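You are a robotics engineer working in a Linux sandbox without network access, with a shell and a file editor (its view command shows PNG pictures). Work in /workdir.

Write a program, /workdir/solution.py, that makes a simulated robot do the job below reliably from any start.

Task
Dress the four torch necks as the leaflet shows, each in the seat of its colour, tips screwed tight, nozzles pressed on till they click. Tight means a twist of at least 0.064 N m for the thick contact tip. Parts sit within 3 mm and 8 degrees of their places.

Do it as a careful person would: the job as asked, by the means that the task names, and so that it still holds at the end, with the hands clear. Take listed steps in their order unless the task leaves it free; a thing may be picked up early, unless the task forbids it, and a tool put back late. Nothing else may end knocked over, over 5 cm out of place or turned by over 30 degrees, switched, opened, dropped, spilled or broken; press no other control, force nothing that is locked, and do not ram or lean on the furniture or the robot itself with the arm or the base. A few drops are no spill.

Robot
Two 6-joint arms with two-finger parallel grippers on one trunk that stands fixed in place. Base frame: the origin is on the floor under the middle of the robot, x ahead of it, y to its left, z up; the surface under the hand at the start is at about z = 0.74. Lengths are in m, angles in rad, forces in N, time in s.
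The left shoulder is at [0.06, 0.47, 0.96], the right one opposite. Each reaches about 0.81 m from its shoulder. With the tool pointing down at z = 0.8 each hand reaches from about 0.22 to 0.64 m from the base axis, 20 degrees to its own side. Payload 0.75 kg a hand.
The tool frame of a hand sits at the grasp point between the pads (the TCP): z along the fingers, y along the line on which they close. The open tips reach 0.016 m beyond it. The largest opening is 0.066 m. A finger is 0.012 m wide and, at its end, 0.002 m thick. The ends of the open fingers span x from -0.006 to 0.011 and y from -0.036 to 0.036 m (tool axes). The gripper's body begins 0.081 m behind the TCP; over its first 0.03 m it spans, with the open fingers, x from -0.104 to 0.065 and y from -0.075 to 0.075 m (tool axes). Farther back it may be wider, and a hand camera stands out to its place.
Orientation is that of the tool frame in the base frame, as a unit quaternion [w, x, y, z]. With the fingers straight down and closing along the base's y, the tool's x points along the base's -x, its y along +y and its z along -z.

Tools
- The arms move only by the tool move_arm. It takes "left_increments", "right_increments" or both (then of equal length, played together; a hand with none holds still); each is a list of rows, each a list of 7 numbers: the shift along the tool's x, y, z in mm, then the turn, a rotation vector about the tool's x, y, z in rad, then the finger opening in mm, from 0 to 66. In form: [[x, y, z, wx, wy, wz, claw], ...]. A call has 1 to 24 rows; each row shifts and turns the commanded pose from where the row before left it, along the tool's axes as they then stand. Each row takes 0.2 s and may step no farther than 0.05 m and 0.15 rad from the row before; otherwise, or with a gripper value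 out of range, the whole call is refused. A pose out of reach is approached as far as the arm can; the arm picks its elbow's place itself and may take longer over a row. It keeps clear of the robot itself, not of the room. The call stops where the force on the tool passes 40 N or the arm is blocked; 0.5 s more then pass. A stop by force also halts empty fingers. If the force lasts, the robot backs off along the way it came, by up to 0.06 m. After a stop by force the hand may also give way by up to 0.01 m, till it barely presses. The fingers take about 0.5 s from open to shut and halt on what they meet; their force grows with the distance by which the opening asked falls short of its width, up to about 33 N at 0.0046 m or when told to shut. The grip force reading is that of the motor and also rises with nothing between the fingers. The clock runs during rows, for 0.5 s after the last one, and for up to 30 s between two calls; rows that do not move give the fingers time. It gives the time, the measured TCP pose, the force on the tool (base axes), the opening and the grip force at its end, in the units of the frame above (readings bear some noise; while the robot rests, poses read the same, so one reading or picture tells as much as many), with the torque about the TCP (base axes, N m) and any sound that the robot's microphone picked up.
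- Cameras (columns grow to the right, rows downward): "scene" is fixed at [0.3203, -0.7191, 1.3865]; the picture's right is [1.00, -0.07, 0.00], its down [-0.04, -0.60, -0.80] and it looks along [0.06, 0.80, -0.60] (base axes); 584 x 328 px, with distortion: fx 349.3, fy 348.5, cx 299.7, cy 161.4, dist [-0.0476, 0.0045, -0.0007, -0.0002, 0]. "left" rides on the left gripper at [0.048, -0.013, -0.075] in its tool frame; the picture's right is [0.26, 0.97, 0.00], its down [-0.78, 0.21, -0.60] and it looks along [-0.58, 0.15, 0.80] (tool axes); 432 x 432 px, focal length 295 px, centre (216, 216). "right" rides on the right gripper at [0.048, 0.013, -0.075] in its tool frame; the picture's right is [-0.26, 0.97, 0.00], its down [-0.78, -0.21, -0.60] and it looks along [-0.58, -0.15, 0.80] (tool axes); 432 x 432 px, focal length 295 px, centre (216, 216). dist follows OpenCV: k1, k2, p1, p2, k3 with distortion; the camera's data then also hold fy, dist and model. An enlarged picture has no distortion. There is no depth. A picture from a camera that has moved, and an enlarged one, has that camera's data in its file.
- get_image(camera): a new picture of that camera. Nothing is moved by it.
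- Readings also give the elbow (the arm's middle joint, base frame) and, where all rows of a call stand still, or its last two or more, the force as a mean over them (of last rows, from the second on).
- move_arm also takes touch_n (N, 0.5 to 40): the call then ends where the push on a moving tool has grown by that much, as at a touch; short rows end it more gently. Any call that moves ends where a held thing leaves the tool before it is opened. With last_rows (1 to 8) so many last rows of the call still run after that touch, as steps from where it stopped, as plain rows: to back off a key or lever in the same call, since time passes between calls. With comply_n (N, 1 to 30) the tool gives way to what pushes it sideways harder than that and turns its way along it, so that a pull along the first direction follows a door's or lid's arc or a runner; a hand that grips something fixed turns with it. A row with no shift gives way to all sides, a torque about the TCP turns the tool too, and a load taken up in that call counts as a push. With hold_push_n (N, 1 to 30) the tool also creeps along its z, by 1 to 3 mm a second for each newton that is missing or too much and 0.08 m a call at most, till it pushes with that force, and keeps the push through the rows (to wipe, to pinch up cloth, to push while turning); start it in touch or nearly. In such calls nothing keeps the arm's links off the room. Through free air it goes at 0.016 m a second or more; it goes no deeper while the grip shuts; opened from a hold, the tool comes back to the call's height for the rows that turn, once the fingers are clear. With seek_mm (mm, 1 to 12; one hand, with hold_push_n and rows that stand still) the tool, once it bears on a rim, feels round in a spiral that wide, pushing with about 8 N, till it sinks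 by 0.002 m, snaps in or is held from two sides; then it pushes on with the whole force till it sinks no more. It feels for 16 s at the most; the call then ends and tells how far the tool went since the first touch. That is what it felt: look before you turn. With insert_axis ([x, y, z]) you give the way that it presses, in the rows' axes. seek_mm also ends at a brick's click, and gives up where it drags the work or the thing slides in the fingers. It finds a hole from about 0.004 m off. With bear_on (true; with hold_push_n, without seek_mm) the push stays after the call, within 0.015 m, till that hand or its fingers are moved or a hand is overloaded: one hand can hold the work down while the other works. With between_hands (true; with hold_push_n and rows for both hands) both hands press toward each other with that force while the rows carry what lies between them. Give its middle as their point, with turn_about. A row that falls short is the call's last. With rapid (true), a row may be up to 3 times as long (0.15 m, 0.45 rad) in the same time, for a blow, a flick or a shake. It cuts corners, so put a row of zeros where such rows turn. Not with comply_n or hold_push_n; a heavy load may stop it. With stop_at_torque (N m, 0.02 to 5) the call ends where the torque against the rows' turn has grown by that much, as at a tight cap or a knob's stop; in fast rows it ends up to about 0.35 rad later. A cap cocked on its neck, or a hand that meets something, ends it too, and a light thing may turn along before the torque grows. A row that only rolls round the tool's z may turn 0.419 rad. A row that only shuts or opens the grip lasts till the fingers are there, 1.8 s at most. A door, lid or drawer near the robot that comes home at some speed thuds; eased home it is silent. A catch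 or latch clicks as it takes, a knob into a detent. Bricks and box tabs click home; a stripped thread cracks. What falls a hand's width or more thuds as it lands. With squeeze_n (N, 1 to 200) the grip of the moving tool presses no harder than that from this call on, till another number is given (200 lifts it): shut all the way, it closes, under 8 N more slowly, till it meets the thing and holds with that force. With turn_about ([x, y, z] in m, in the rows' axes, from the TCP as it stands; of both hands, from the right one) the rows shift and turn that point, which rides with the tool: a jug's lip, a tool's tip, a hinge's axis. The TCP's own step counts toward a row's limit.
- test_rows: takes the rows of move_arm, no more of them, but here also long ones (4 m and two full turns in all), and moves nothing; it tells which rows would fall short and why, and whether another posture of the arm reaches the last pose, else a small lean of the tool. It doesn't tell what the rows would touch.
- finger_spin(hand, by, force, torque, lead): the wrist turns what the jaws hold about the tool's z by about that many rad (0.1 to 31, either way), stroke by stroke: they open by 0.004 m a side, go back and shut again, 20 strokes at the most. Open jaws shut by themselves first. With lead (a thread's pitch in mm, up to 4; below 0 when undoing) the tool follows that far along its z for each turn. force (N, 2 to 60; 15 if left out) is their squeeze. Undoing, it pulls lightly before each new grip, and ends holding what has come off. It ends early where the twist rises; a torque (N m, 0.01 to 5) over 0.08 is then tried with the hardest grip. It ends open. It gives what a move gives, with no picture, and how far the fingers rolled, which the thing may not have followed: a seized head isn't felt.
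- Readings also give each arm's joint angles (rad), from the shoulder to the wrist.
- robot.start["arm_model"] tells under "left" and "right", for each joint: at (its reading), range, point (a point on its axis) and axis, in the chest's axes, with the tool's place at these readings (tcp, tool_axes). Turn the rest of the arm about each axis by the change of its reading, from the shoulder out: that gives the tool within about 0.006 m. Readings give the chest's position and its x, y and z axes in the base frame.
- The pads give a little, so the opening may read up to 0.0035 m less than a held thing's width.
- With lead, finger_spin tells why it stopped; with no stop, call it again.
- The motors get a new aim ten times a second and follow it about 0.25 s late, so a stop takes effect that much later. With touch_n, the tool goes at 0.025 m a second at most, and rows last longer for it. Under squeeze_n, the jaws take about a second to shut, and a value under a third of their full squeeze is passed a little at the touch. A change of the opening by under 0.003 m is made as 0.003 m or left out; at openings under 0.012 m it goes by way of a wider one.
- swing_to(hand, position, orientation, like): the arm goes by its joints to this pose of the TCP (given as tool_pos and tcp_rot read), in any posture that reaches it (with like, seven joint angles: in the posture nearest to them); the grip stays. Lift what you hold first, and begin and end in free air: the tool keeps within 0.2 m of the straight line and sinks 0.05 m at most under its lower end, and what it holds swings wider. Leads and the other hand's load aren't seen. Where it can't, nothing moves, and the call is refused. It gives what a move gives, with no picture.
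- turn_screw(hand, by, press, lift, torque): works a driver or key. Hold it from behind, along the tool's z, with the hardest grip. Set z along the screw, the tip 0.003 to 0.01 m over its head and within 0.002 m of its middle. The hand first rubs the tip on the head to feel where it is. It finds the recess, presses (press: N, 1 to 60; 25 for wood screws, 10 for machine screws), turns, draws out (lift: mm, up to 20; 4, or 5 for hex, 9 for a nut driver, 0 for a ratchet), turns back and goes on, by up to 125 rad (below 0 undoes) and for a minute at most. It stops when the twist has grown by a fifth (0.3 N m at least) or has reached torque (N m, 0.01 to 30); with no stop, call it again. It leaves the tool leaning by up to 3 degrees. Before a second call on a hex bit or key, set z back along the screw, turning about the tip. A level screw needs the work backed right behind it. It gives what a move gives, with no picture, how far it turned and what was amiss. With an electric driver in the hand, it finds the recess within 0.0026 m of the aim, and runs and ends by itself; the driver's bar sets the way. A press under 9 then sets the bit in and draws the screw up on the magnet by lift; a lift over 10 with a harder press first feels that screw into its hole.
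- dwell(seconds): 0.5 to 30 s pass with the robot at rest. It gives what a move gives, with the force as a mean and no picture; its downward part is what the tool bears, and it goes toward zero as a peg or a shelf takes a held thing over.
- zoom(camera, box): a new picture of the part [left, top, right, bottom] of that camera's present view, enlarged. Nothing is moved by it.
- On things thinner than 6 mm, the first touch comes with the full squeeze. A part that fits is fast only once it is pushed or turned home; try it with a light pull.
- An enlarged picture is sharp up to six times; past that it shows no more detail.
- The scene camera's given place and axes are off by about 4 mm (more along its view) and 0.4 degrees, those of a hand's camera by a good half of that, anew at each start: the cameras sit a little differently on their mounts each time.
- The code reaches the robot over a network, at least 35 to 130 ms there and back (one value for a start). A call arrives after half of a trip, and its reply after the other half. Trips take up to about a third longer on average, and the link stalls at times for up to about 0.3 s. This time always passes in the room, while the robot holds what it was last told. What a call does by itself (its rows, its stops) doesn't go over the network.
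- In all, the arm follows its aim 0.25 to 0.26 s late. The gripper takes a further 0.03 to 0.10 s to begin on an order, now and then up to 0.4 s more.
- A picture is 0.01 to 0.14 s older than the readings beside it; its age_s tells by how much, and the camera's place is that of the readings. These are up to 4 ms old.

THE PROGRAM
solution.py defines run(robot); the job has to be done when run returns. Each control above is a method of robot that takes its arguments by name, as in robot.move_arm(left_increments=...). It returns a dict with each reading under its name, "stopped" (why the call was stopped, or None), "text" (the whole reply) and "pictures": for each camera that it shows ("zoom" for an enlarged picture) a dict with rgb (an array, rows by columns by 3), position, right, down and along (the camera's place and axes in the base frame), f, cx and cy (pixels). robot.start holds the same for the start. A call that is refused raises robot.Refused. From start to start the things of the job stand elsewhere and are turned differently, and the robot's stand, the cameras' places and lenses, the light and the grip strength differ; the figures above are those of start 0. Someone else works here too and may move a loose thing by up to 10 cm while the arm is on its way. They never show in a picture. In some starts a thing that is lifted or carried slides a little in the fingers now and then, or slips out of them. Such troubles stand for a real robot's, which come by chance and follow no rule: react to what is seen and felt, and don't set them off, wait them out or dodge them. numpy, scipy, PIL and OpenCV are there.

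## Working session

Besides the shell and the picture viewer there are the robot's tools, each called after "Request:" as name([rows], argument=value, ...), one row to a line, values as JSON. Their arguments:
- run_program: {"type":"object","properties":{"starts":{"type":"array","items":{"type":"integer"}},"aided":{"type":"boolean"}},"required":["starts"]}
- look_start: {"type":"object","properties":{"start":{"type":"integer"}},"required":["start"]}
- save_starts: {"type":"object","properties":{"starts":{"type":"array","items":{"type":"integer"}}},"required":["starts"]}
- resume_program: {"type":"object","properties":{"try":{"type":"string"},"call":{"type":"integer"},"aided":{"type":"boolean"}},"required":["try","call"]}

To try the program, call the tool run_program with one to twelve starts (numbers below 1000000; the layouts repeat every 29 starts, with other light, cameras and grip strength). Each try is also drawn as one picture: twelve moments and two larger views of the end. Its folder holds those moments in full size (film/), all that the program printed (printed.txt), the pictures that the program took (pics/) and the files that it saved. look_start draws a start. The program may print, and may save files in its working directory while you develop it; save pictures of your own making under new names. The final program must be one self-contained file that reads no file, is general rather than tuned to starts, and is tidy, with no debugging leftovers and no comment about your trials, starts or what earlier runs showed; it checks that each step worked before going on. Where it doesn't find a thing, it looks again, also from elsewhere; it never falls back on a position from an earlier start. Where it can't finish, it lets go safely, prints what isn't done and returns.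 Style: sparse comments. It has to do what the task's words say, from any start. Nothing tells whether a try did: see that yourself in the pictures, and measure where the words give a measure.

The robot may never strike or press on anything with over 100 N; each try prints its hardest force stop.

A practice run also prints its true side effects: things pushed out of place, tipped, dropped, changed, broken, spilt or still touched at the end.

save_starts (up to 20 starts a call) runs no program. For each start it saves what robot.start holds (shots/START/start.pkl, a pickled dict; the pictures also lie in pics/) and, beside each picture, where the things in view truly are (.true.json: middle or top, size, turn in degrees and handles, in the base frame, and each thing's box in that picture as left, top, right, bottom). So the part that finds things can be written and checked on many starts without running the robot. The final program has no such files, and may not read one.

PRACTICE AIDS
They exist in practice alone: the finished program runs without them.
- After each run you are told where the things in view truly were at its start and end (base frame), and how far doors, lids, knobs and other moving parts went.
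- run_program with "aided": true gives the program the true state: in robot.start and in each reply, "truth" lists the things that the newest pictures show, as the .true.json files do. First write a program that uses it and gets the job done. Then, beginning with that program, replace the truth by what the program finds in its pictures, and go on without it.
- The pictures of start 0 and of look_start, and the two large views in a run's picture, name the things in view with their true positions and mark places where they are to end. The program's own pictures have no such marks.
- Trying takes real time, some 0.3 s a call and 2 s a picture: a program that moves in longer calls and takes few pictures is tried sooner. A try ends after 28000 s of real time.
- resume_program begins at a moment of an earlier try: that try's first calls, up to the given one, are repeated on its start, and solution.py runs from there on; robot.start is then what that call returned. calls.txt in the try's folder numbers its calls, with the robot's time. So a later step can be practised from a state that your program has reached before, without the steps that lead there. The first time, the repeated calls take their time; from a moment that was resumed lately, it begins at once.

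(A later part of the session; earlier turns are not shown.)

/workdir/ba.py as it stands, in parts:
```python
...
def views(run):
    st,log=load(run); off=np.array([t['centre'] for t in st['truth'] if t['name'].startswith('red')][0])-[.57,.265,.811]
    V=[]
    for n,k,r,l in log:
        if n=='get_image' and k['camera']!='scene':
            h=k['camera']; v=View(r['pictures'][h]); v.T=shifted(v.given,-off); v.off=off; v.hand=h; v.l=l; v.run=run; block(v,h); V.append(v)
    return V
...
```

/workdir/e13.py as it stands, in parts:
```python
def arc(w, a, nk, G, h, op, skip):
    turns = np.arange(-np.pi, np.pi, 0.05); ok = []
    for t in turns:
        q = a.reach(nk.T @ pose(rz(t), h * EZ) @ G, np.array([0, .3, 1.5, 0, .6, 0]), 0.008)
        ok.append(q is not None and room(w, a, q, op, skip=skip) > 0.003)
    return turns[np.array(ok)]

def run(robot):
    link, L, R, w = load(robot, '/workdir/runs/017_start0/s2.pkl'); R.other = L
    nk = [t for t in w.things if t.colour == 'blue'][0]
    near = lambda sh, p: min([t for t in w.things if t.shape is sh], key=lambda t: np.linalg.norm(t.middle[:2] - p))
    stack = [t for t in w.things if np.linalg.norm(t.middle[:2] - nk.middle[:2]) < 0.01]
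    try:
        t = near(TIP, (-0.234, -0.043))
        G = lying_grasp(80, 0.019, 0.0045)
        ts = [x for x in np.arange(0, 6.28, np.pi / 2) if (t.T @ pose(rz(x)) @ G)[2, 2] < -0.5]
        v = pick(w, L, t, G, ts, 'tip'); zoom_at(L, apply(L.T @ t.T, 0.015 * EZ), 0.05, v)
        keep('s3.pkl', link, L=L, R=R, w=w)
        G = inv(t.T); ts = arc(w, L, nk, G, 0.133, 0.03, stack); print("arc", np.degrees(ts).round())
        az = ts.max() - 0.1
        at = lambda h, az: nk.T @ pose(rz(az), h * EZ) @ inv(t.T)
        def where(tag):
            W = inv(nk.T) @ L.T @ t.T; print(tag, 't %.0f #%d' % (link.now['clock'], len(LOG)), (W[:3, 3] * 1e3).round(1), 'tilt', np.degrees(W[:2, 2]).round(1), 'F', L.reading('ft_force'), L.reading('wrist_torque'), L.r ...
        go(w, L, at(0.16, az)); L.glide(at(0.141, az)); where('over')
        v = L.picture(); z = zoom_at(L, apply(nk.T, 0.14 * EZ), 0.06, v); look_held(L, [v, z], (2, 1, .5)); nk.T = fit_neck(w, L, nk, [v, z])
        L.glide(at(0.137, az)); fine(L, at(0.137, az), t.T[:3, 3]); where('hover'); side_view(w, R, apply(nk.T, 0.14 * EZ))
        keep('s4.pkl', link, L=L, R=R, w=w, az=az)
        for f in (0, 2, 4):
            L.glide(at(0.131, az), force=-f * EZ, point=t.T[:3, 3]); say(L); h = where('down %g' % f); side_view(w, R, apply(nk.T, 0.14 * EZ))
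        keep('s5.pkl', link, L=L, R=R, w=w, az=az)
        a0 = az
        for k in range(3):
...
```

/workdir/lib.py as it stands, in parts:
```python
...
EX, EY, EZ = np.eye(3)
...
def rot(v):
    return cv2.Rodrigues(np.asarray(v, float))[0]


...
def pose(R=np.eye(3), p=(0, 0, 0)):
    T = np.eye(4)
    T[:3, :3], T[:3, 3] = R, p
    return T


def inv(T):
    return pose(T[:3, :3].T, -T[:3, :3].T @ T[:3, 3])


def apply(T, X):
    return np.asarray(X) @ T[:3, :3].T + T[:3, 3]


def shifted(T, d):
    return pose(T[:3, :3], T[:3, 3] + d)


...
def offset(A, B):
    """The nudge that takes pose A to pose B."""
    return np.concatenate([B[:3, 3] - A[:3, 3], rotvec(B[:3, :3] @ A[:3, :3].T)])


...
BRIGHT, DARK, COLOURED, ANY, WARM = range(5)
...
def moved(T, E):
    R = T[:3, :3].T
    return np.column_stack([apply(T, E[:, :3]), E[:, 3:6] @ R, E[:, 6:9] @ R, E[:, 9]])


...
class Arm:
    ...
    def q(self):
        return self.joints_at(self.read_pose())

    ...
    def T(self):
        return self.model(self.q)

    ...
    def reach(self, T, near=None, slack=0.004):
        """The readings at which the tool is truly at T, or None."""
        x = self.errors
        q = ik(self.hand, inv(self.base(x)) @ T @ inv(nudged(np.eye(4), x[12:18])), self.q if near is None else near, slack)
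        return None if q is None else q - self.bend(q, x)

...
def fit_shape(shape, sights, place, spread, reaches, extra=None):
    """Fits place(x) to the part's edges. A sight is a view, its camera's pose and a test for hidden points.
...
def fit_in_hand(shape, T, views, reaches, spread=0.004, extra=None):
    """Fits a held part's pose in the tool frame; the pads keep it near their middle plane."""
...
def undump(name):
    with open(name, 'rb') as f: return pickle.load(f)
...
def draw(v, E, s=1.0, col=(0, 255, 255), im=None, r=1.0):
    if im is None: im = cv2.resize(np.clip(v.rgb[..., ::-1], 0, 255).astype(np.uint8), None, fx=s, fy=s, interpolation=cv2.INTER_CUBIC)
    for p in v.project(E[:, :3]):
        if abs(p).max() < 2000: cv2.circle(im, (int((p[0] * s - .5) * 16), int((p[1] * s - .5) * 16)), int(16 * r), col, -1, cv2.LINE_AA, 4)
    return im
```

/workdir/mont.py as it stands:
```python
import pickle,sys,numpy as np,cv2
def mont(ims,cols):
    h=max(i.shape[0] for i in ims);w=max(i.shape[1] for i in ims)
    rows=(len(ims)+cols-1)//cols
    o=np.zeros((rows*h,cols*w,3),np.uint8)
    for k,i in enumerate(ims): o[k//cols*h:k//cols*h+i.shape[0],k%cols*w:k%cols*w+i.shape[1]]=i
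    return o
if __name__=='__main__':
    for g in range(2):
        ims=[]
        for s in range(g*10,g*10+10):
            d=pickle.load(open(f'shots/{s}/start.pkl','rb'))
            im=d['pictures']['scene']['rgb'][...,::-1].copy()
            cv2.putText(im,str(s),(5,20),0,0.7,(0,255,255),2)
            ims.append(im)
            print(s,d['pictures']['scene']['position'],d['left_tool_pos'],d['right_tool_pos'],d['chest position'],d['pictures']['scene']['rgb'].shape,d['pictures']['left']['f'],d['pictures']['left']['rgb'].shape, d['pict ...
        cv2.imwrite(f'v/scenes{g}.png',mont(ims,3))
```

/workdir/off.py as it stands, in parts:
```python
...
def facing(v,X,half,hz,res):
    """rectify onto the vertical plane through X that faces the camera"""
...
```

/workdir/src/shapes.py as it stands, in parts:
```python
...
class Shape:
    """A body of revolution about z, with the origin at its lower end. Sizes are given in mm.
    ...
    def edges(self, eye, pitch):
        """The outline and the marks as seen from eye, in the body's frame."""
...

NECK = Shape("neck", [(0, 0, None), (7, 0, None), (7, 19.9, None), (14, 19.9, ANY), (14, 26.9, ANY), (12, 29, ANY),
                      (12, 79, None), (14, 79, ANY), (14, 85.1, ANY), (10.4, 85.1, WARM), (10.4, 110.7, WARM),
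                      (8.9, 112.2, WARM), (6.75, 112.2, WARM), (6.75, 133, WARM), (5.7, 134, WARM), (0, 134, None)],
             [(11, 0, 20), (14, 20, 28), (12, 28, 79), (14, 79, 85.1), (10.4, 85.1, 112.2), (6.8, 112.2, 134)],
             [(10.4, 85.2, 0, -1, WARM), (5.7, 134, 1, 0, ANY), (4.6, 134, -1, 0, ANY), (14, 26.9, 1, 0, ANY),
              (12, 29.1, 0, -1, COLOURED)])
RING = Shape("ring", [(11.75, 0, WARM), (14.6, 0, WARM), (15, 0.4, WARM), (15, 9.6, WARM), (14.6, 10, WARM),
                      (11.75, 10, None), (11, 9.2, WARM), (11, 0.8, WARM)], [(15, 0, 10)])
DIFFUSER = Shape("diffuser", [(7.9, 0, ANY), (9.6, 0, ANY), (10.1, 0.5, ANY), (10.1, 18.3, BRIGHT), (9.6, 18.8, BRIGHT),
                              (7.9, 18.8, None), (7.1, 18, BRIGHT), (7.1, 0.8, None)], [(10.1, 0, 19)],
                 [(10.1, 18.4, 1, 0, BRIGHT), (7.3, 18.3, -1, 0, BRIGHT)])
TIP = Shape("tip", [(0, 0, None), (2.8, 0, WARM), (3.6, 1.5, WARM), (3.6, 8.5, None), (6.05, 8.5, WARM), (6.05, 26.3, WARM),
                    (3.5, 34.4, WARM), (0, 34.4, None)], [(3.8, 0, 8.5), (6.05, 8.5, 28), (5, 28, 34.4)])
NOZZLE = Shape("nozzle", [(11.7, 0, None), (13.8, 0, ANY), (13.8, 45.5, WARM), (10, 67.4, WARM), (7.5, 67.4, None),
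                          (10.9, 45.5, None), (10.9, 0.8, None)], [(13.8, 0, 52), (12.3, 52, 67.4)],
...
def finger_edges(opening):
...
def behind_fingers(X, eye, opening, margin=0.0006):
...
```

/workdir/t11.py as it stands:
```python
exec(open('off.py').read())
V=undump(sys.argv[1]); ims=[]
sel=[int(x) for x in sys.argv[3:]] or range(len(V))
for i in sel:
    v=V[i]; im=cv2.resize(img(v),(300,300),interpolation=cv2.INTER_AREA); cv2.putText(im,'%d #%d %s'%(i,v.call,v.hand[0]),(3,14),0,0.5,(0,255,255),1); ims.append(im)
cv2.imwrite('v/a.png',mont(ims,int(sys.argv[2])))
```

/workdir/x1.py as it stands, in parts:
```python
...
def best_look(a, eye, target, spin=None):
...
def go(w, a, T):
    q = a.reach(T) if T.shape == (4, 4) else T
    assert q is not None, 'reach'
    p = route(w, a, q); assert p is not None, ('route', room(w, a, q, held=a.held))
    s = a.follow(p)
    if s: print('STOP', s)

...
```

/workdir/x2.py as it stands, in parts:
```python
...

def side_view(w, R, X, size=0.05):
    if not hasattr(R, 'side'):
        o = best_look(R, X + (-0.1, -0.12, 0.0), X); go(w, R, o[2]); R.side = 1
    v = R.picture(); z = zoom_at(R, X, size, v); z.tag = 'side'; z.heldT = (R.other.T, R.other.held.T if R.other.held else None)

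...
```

View /workdir/v/a.png

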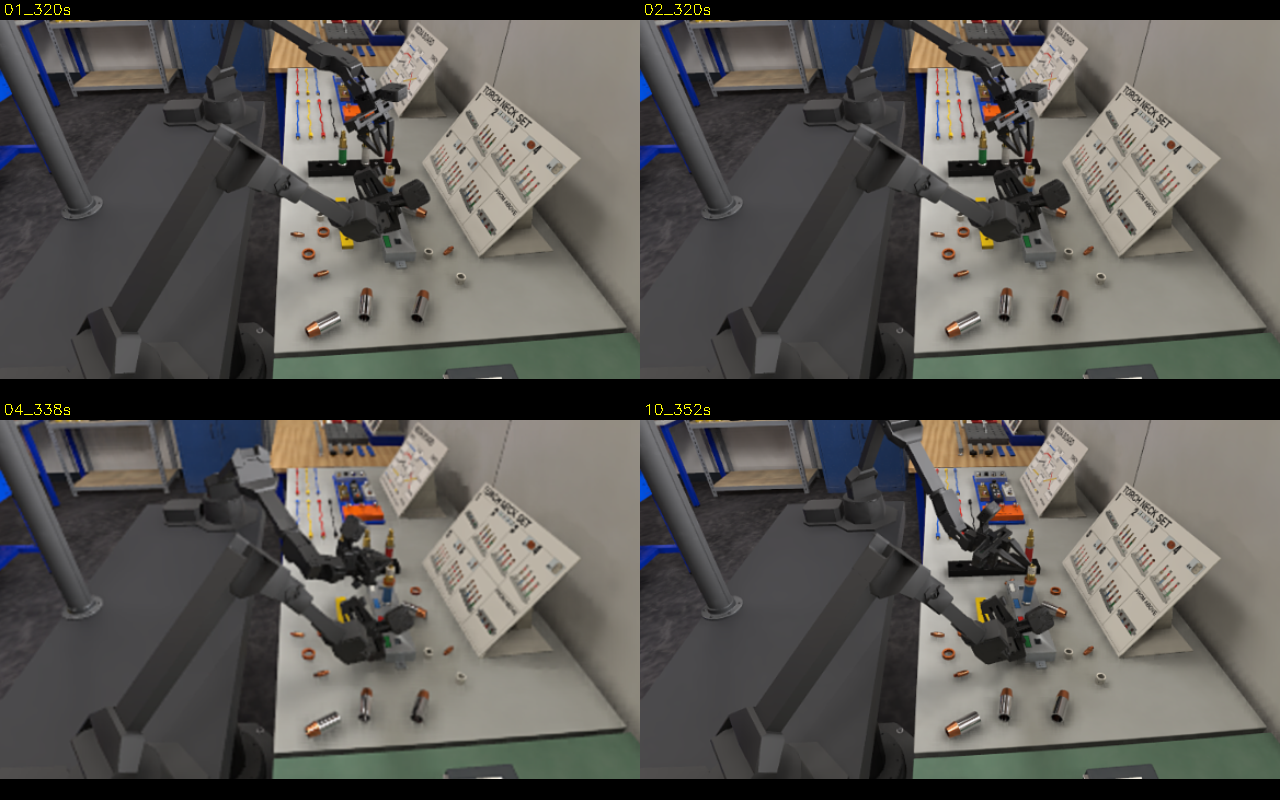

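```bash
cd /workdir; python - <<'E'
s=open('e13.py').read()
s=s.replace("def arc(w, a, nk, G, h, op, skip):","def arc(w, a, nk, G, h, op, skip, br=0.6):").replace("np.array([0, .3, 1.5, 0, .6, 0]), 0.008)\n        ok.append(q is not None and","np.array([0, .3, 1.5, 0, 10 * br, 0]), 0.008)\n        ok.append(q is not None and q[4] * br > 0 and")
s=s.replace("    try:\n","    try:\n        go(w, R, R.park); del R.side\n")
s=s.replace("0.03, stack); print(\"arc\", np.degrees(ts).round())","0.03, stack, -0.6); print('arc', np.degrees(ts[[0, -1]]).round(), len(ts))")
s=s.replace("az = ts.max() - 0.1","az = min(ts.max() - 0.1, 0.2)")
s=s.replace("go(w, L, at(0.16, az));","go(w, L, L.reach(at(0.16, az), np.array([0, .3, 1.5, 0, -6, 0]))); print(np.degrees(L.q).round());")
open('e13.py','w').write(s)
s=open('x2.py').read()
s=s.replace("o = best_look(R, X + (-0.1, -0.12, 0.0), X)","o = best_look(R, X + SIDE, X)").replace("def side_view","SIDE = np.array((-0.1, -0.12, 0.0))\ndef side_view")
open('x2.py','w').write(s)
E
sed -i 's/^def run(robot):/SIDE = np.array((-0.03, -0.2, 0.02))\ndef run(robot):/' e13.py; ./mk x1.py x2.py e13.py
```

```text
(no output)
```

Request:
resume_program(try="017_start0", call=234)

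```text
start 0: the program ran to its end; ended at 365 s after 47 calls; force stops 0; side effects: none; picture: runs/020_start0/film.png
truly, at the start (base frame, m): white torch neck middle [0.5, 0.265, 0.811], turned -70.0 degrees; insulator ring middle [0.629, 0.141, 0.745], turned 88.0 degrees; gas diffuser middle [0.594, -0.113, 0.749], turned -132.0 degrees; blue torch neck middle [0.36, 0.265, 0.811], turned -125.0 degrees; insulator ring middle [0.316, -0.09, 0.745], turned -31.0 degrees; gas diffuser middle [0.351, 0.038, 0.749], turned -39.0 degrees; red torch neck middle [0.57, 0.265, 0.811], turned -30.0 degrees; insulator ring middle [0.355, -0.016, 0.745], turned -119.0 degrees; gas diffuser middle [0.455, 0.087, 0.749], turned -87.0 degrees; green torch neck middle [0.43, 0.265, 0.811], turned -90.0 degrees; insulator ring middle [0.408, 0.147, 0.745], turned -70.0 degrees; gas diffuser middle [0.643, -0.193, 0.749], turned 53.0 degrees; thick contact tip middle [0.647, -0.102, 0.746], turned -142.0 degrees; wide gas nozzle middle [0.537, -0.258, 0.754], turned -117.0 degrees; thick contact tip middle [0.291, -0.023, 0.746], turned -13.0 degrees; wide gas nozzle middle [0.338, -0.29, 0.754], turned 27.0 degrees
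truly, at the end (base frame, m): white torch neck middle [0.5, 0.265, 0.811], turned -70.0 degrees; gas diffuser middle [0.594, -0.113, 0.749], turned -132.0 degrees; blue torch neck middle [0.525, 0.056, 0.819], turned -90.0 degrees; insulator ring middle [0.316, -0.09, 0.745], turned -31.0 degrees; gas diffuser middle [0.351, 0.038, 0.749], turned -39.0 degrees; red torch neck middle [0.57, 0.265, 0.811], turned -30.0 degrees; insulator ring middle [0.355, -0.016, 0.745], turned -119.0 degrees; gas diffuser middle [0.525, 0.056, 0.873], turned -83.0 degrees; green torch neck middle [0.43, 0.265, 0.811], turned -90.0 degrees; insulator ring middle [0.525, 0.056, 0.842], turned -27.0 degrees; gas diffuser middle [0.643, -0.193, 0.749], turned 53.0 degrees; thick contact tip middle [0.647, -0.102, 0.746], turned -142.0 degrees; wide gas nozzle middle [0.537, -0.258, 0.754], turned -117.0 degrees; thick contact tip middle [0.521, 0.053, 0.903], turned 69.0 degrees; wide gas nozzle middle [0.338, -0.29, 0.754], turned 27.0 degrees; wide gas nozzle middle [0.427, -0.247, 0.754], turned -103.0 degrees
tip seen 0.55 101 [ 0.6  0.4  0.  -0.   0.   6.9]
   fine [ 0.7 -0.3 -0.1]
 l #128 t 332.6 [-226.   -44.3  757.5] err [ 0.68 -0.27 -0.13  0.02 -0.07  0.34] F [0.0, 1.2, 1.8] op 0.0258 0.0
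gripped l #129 t 333.9 [-227.4  -44.5  756.9] err [-0.73 -0.48 -0.73  0.03  0.16  0.34] F [-0.1, 2.2, 2.9] op 0.0106 33.1
   >>  None | 
   held 0.89 64 [ -1.    0.4   3.3  -1.9 -55.8   9.1] op 0.0106
kept s3.pkl 132
arc [-111.   29.] 50
[-60.  48.  71. -92. -67.  59.]
over t 343 #135 [  1.    0.2 143.6] tilt [-0.1  0.4] F [-4.4, 5.7, 1.7] [0.06, 0.03, 0.1] 0.0106
   held 0.87 113 [ -0.1  -0.    0.    2.4  51.3 -11.7] op 0.0106
   neck 0.6 162 base [-0.21 -0.03  0.51] top [-5.84 -1.52  0.38]
   fine [-0.   0.5  1.7] [-0.3  0.9 -0.2] [ 0.9 -1.7 -0.6] [-0.7  0.9 -1.7] [ 0.2 -0.7  1.5]
hover t 348 #142 [  0.2  -0.7 138.5] tilt [-0.1  0.1] F [-2.3, 6.2, 1.7] [-0.06, -0.02, -0.12] 0.0106
kept s4.pkl 145
   >>  None | 
down 0 t 354 #146 [  0.2  -0.9 135.3] tilt [-0.2  0. ] F [-3.3, 6.0, 3.6] [0.03, 0.12, -0.05] 0.0106
   >>  None | 
down 2 t 355 #149 [  0.5  -1.1 135.3] tilt [-0.4  0.3] F [-3.1, 2.2, 5.1] [0.09, -0.01, 0.08] 0.0106
   >>  None | 
down 4 t 356 #152 [  0.7  -0.9 135.4] tilt [-0.6  0.1] F [-2.1, 1.3, 8.2] [0.01, 0.0, -0.05] 0.0106
kept s5.pkl 154
   >>  None | 
turned -0.50 t 358 #155 [ -1.   -1.2 135.1] tilt [ 0.2 -0.1] F [2.7, -4.5, -1.7] [-0.01, -0.06, 0.06] 0.0106
   >>  None | 
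turned -1.20 t 361 #158 [ -1.   -1.7 135.1] tilt [0.1 0. ] F [-4.2, 2.0, 3.3] [0.04, -0.06, 0.07] 0.0106
   >>  None | 
turned -1.84 t 363 #161 [ -1.1  -2.8 134.6] tilt [0.4 0.2] F [-8.5, 2.7, 3.4] [-0.03, -0.05, 0.06] 0.0106
kept s6.pkl 163
open t 365 #165 [ -1.1  -2.3 134.6] tilt [0.4 0.1] F [1.7, -1.1, -1.8] [-0.06, -0.04, 0.02] 0.0258
```

```bash
cd /workdir; python t11.py runs/020_start0/views.pkl 4 0 1 2 3 4 5 6 8 12 18 20 21
```

```text
(no output)
```

View /workdir/v/a.png

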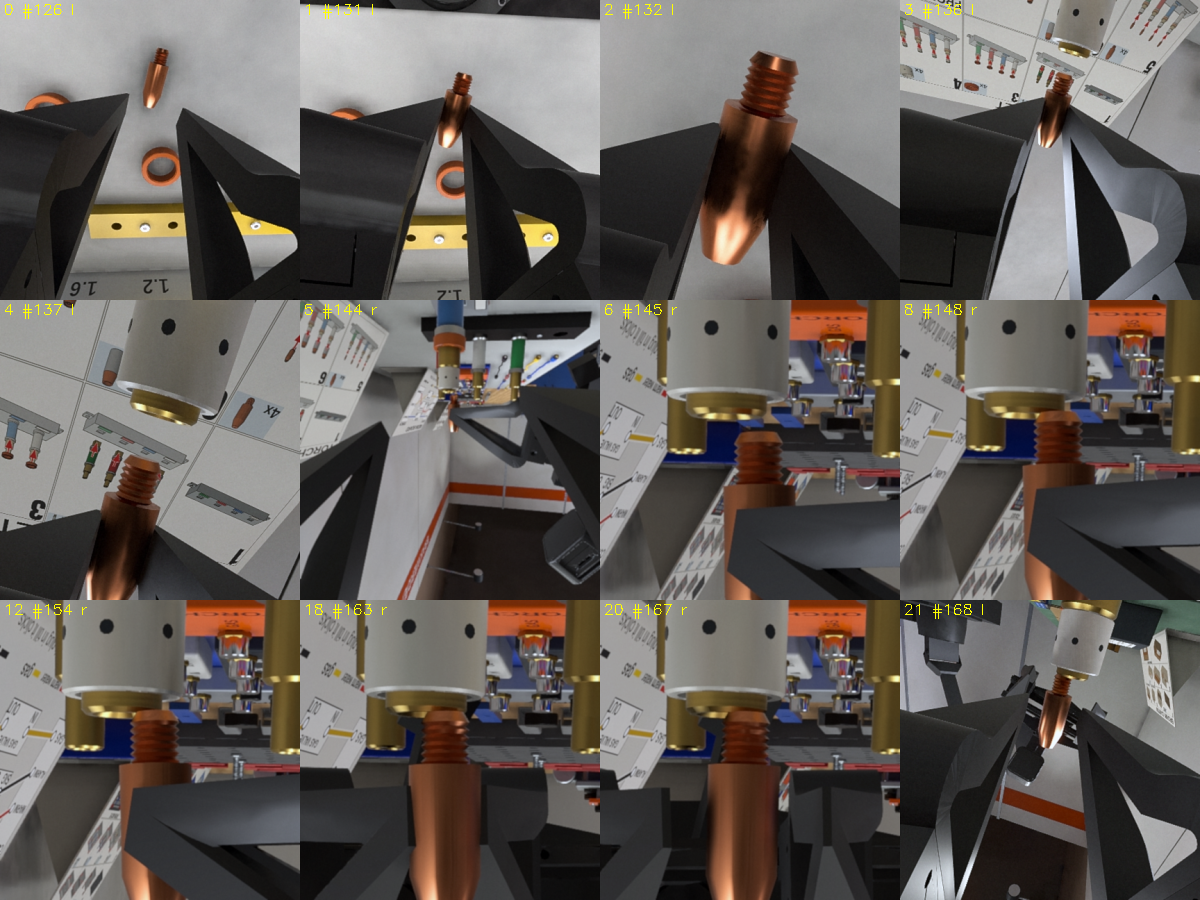

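```bash
cd /workdir; cat > t14.py <<'E'
exec(open('off.py').read()); exec(open('x1.py').read()); exec(open('x2.py').read())
V=undump('runs/020_start0/views.pkl'); V7=undump('runs/017_start0/views.pkl')
S=undump('runs/020_start0/s6.pkl'); L=S['L']
Tl,Th=V[20].heldT; X=(Tl@Th)[:3,3]; print(X)
a=facing(V[20],np.array([-0.0045,-0.003,0]),0.014,(0.872,0.922),0.00006)
b=facing(V7[17],np.array([0,0.036,0]),0.018,(0.828,0.890),0.0000744)
print(a.shape,b.shape, V[20].T[:3,3],V7[17].T[:3,3])
a=facing(V[20],np.array([-0.004,0.033,0]),0.014,(0.872,0.922),0.00006)
c=facing(V[6],np.array([-0.004,0.034,0]),0.014,(0.872,0.922),0.00006)
cv2.imwrite('v/a.png',np.hstack([a[:833],c[:833],b[:833]]))
E
python t14.py
```

```text
[-0.0058  0.0318  0.8864]
(834, 467, 3) (834, 484, 3) [-0.031  -0.1678  0.9049] [-0.0996 -0.084   0.8791]
```

View /workdir/v/a.png

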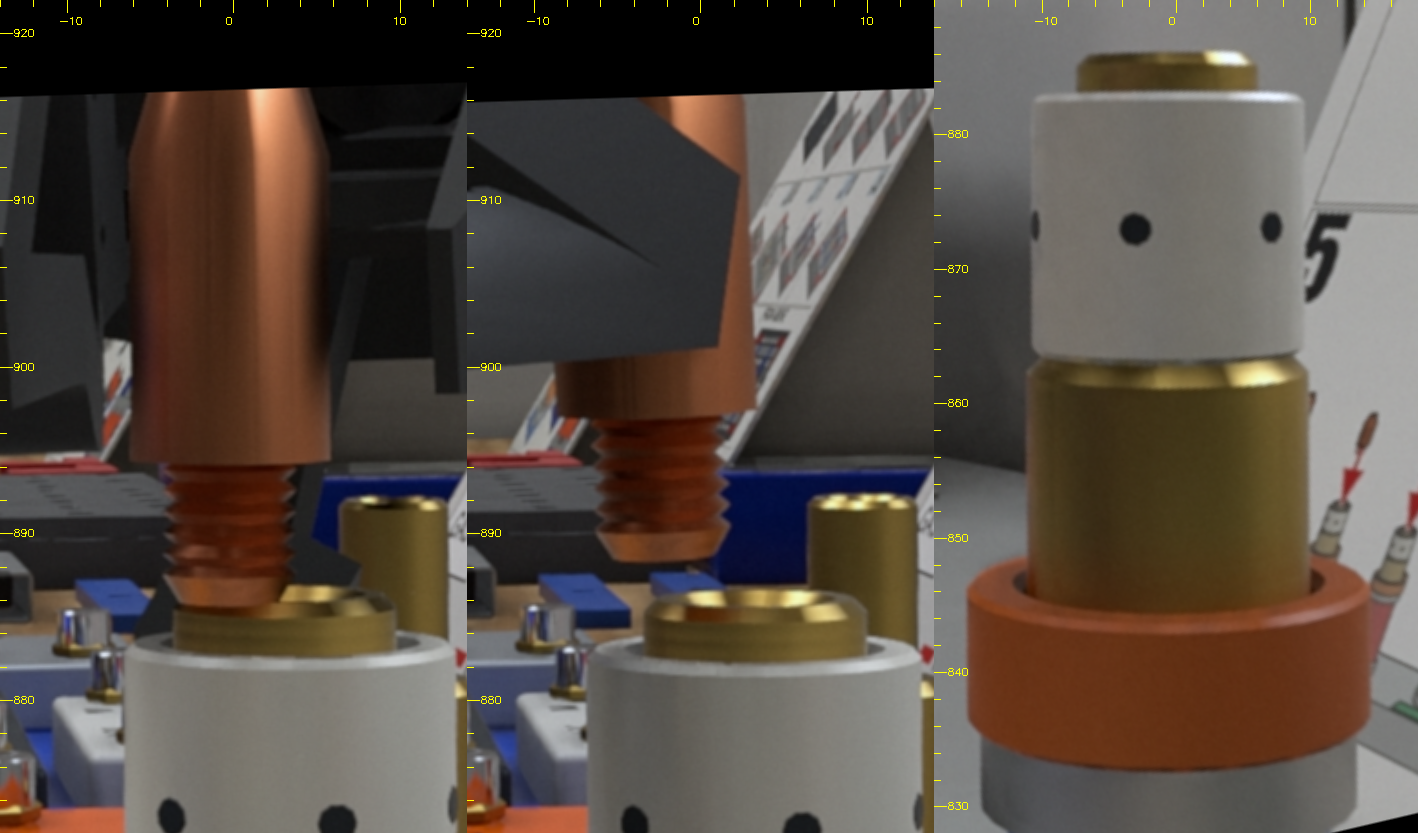

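```bash
cd /workdir; python - <<'E'
s=open('src/shapes.py').read()
a=s.index('NECK = Shape('); b=s.index('NOZZLE = Shape(')
s=s[:a]+'''NECK = Shape("neck", [(0, 0, None), (7, 0, None), (7, 19.9, None), (14, 19.9, ANY), (14, 26.9, ANY), (12, 29, ANY),
                      (12, 79, None), (14, 79, ANY), (14, 85, ANY), (10.5, 85, WARM), (10.5, 110.5, WARM),
                      (9, 112, WARM), (6.72, 112, WARM), (6.72, 133, WARM), (5.7, 134, WARM), (0, 134, None)],
             [(11, 0, 20), (14, 20, 28), (12, 28, 79), (14, 79, 85), (10.5, 85, 112), (6.8, 112, 134)],
             [(10.5, 85.1, 0, -1, WARM), (5.7, 134, 1, 0, ANY), (4.8, 134, -1, 0, ANY), (14, 26.9, 1, 0, ANY),
              (12, 29.1, 0, -1, COLOURED)])
RING = Shape("ring", [(11.8, 0, WARM), (14.5, 0, WARM), (15, 0.5, WARM), (15, 9.5, WARM), (14.5, 10, WARM),
                      (11.8, 10, None), (11, 9.2, WARM), (11, 0.8, WARM)], [(15, 0, 10)])
DIFFUSER = Shape("diffuser", [(8, 0, ANY), (9.7, 0, ANY), (10.1, 0.4, ANY), (10.1, 18.7, BRIGHT), (9.7, 19.1, BRIGHT),
                              (8, 19.1, None), (7.2, 18.3, BRIGHT), (7.2, 0.8, None)], [(10.1, 0, 19)],
                 [(10.1, 18.75, 1, 0, BRIGHT), (7.4, 18.5, -1, 0, BRIGHT)])
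TIP = Shape("tip", [(0, 0, None), (3.15, 0, WARM), (4, 1.6, None), (3.7, 2.2, WARM), (3.7, 8.5, None), (6, 8.5, WARM),
                    (6, 26.7, WARM), (3.5, 34.5, WARM), (0, 34.5, None)], [(4, 0, 8.5), (6, 8.5, 28), (5, 28, 34.5)])
'''+s[b:]
open('src/shapes.py','w').write(s)
E
./mk; cat > t15.py <<'E'
exec(open('off.py').read()); exec(open('x1.py').read()); exec(open('x2.py').read())
V7=undump('runs/017_start0/views.pkl'); V0=undump('runs/020_start0/views.pkl'); S=undump('runs/017_start0/s2.pkl'); L,R,w=S['L'],S['R'],S['w']
ims=[]
for V,sets,side,sh in ((V7,([1],[2],[3],[2,3]),5,RING),(V7,([10],[11],[12],[11,12]),14,DIFFUSER),(V0,([1],[2],[1,2],[3],[4],[3,4]),6,TIP)):
    for v in V: v.arm=L if v.hand=='left' else R
    z=V[side]; Tl,Th=z.heldT
    sights=[(V[i],L.mount,lambda X,eye,v=V[i]:behind_fingers(X,eye,v.opening)) for i in sets[-1]]+[(z,inv(Tl)@z.T,lambda X,eye:behind_fingers(X,eye,V[sets[0][0]].opening,.001))]
    piv=apply(Th,sh.length/2*EZ)
    Tt,s,n=fit_shape(sh,sights,lambda x:pose(p=piv+x[:3])@pose(rot(x[3:6]))@shifted(Th,-piv),[.004]*3+[.1]*3,(3,2,1,.5,.3))
    print(sh.name,'two cams',round(s,2),n,(offset(Th,Tt)*1e3).round(1),'pos',Tt[:3,3]*1e3)
    for st in sets:
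        T,s,n=fit_in_hand(sh,Th,[V[i] for i in st],(3,2,1,.5,.3)); print('   ',st,round(s,2),n,(offset(Tt,T)*1e3).round(1)[:3],np.degrees(np.linalg.norm(T[:3,2]-Tt[:3,2])).round(1))
    def E(v,T,s): return moved(T,s.edges(apply(inv(T),v.T[:3,3]),0.001))
    o=V[sets[-1][-1]]; o.T=L.mount; z.T=inv(Tl)@z.T
    ims+=[draw(o,E(o,Tt,sh),1.1,r=.7),draw(z,np.vstack([E(z,Tt,sh),finger_edges(V[sets[0][0]].opening)]),1.1,r=.7)]
cv2.imwrite('v/a.png',mont(ims[::2]+ims[1::2],3))
E
python t15.py
```

```text
ring two cams 0.85 392 [ -0.4   0.1   1.2  -3.3  -4.9 -20.1] pos [ 9.7644  0.1359 20.2952]
    [1] 0.58 132 [ 0.3 -0.6 -1.4] 1.2
    [2] 0.87 132 [-0.2  0.   0.2] 0.5
    [3] 0.93 132 [ 0.1 -0.  -0.3] 0.5
    [2, 3] 0.9 266 [ 0.  -0.  -0.1] 0.5
diffuser two cams 0.75 367 [ -0.6   0.4   1.6 -35.5 -18.8 -23.7] pos [10.7188  0.1251 23.2593]
    [10] 0.72 167 [-0.  -0.1 -0.4] 1.0
    [11] 0.69 170 [ 0.2 -0.1 -0.4] 0.7
    [12] 0.85 110 [0.  0.1 1.1] 2.6
    [11, 12] 0.72 276 [ 0.1 -0.1 -0.4] 1.0
tip two cams 0.68 154 [ 0.6 -0.1 -2.1 41.5 -6.2 29.2] pos [21.2358  0.2237 16.7993]
    [1] 0.87 62 [-0.5  0.   1.5] 1.2
    [2] 0.93 60 [ 0.3 -0.2 -0.3] 1.1
    [1, 2] 0.91 122 [-0.4  0.   1.4] 1.6
    [3] 0.85 61 [-0.8  0.2  2.6] 1.3
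    [4] 0.87 45 [-0.3 -0.2  1. ] 3.1
    [3, 4] 0.86 109 [-0.8  0.1  2.4] 2.6
```

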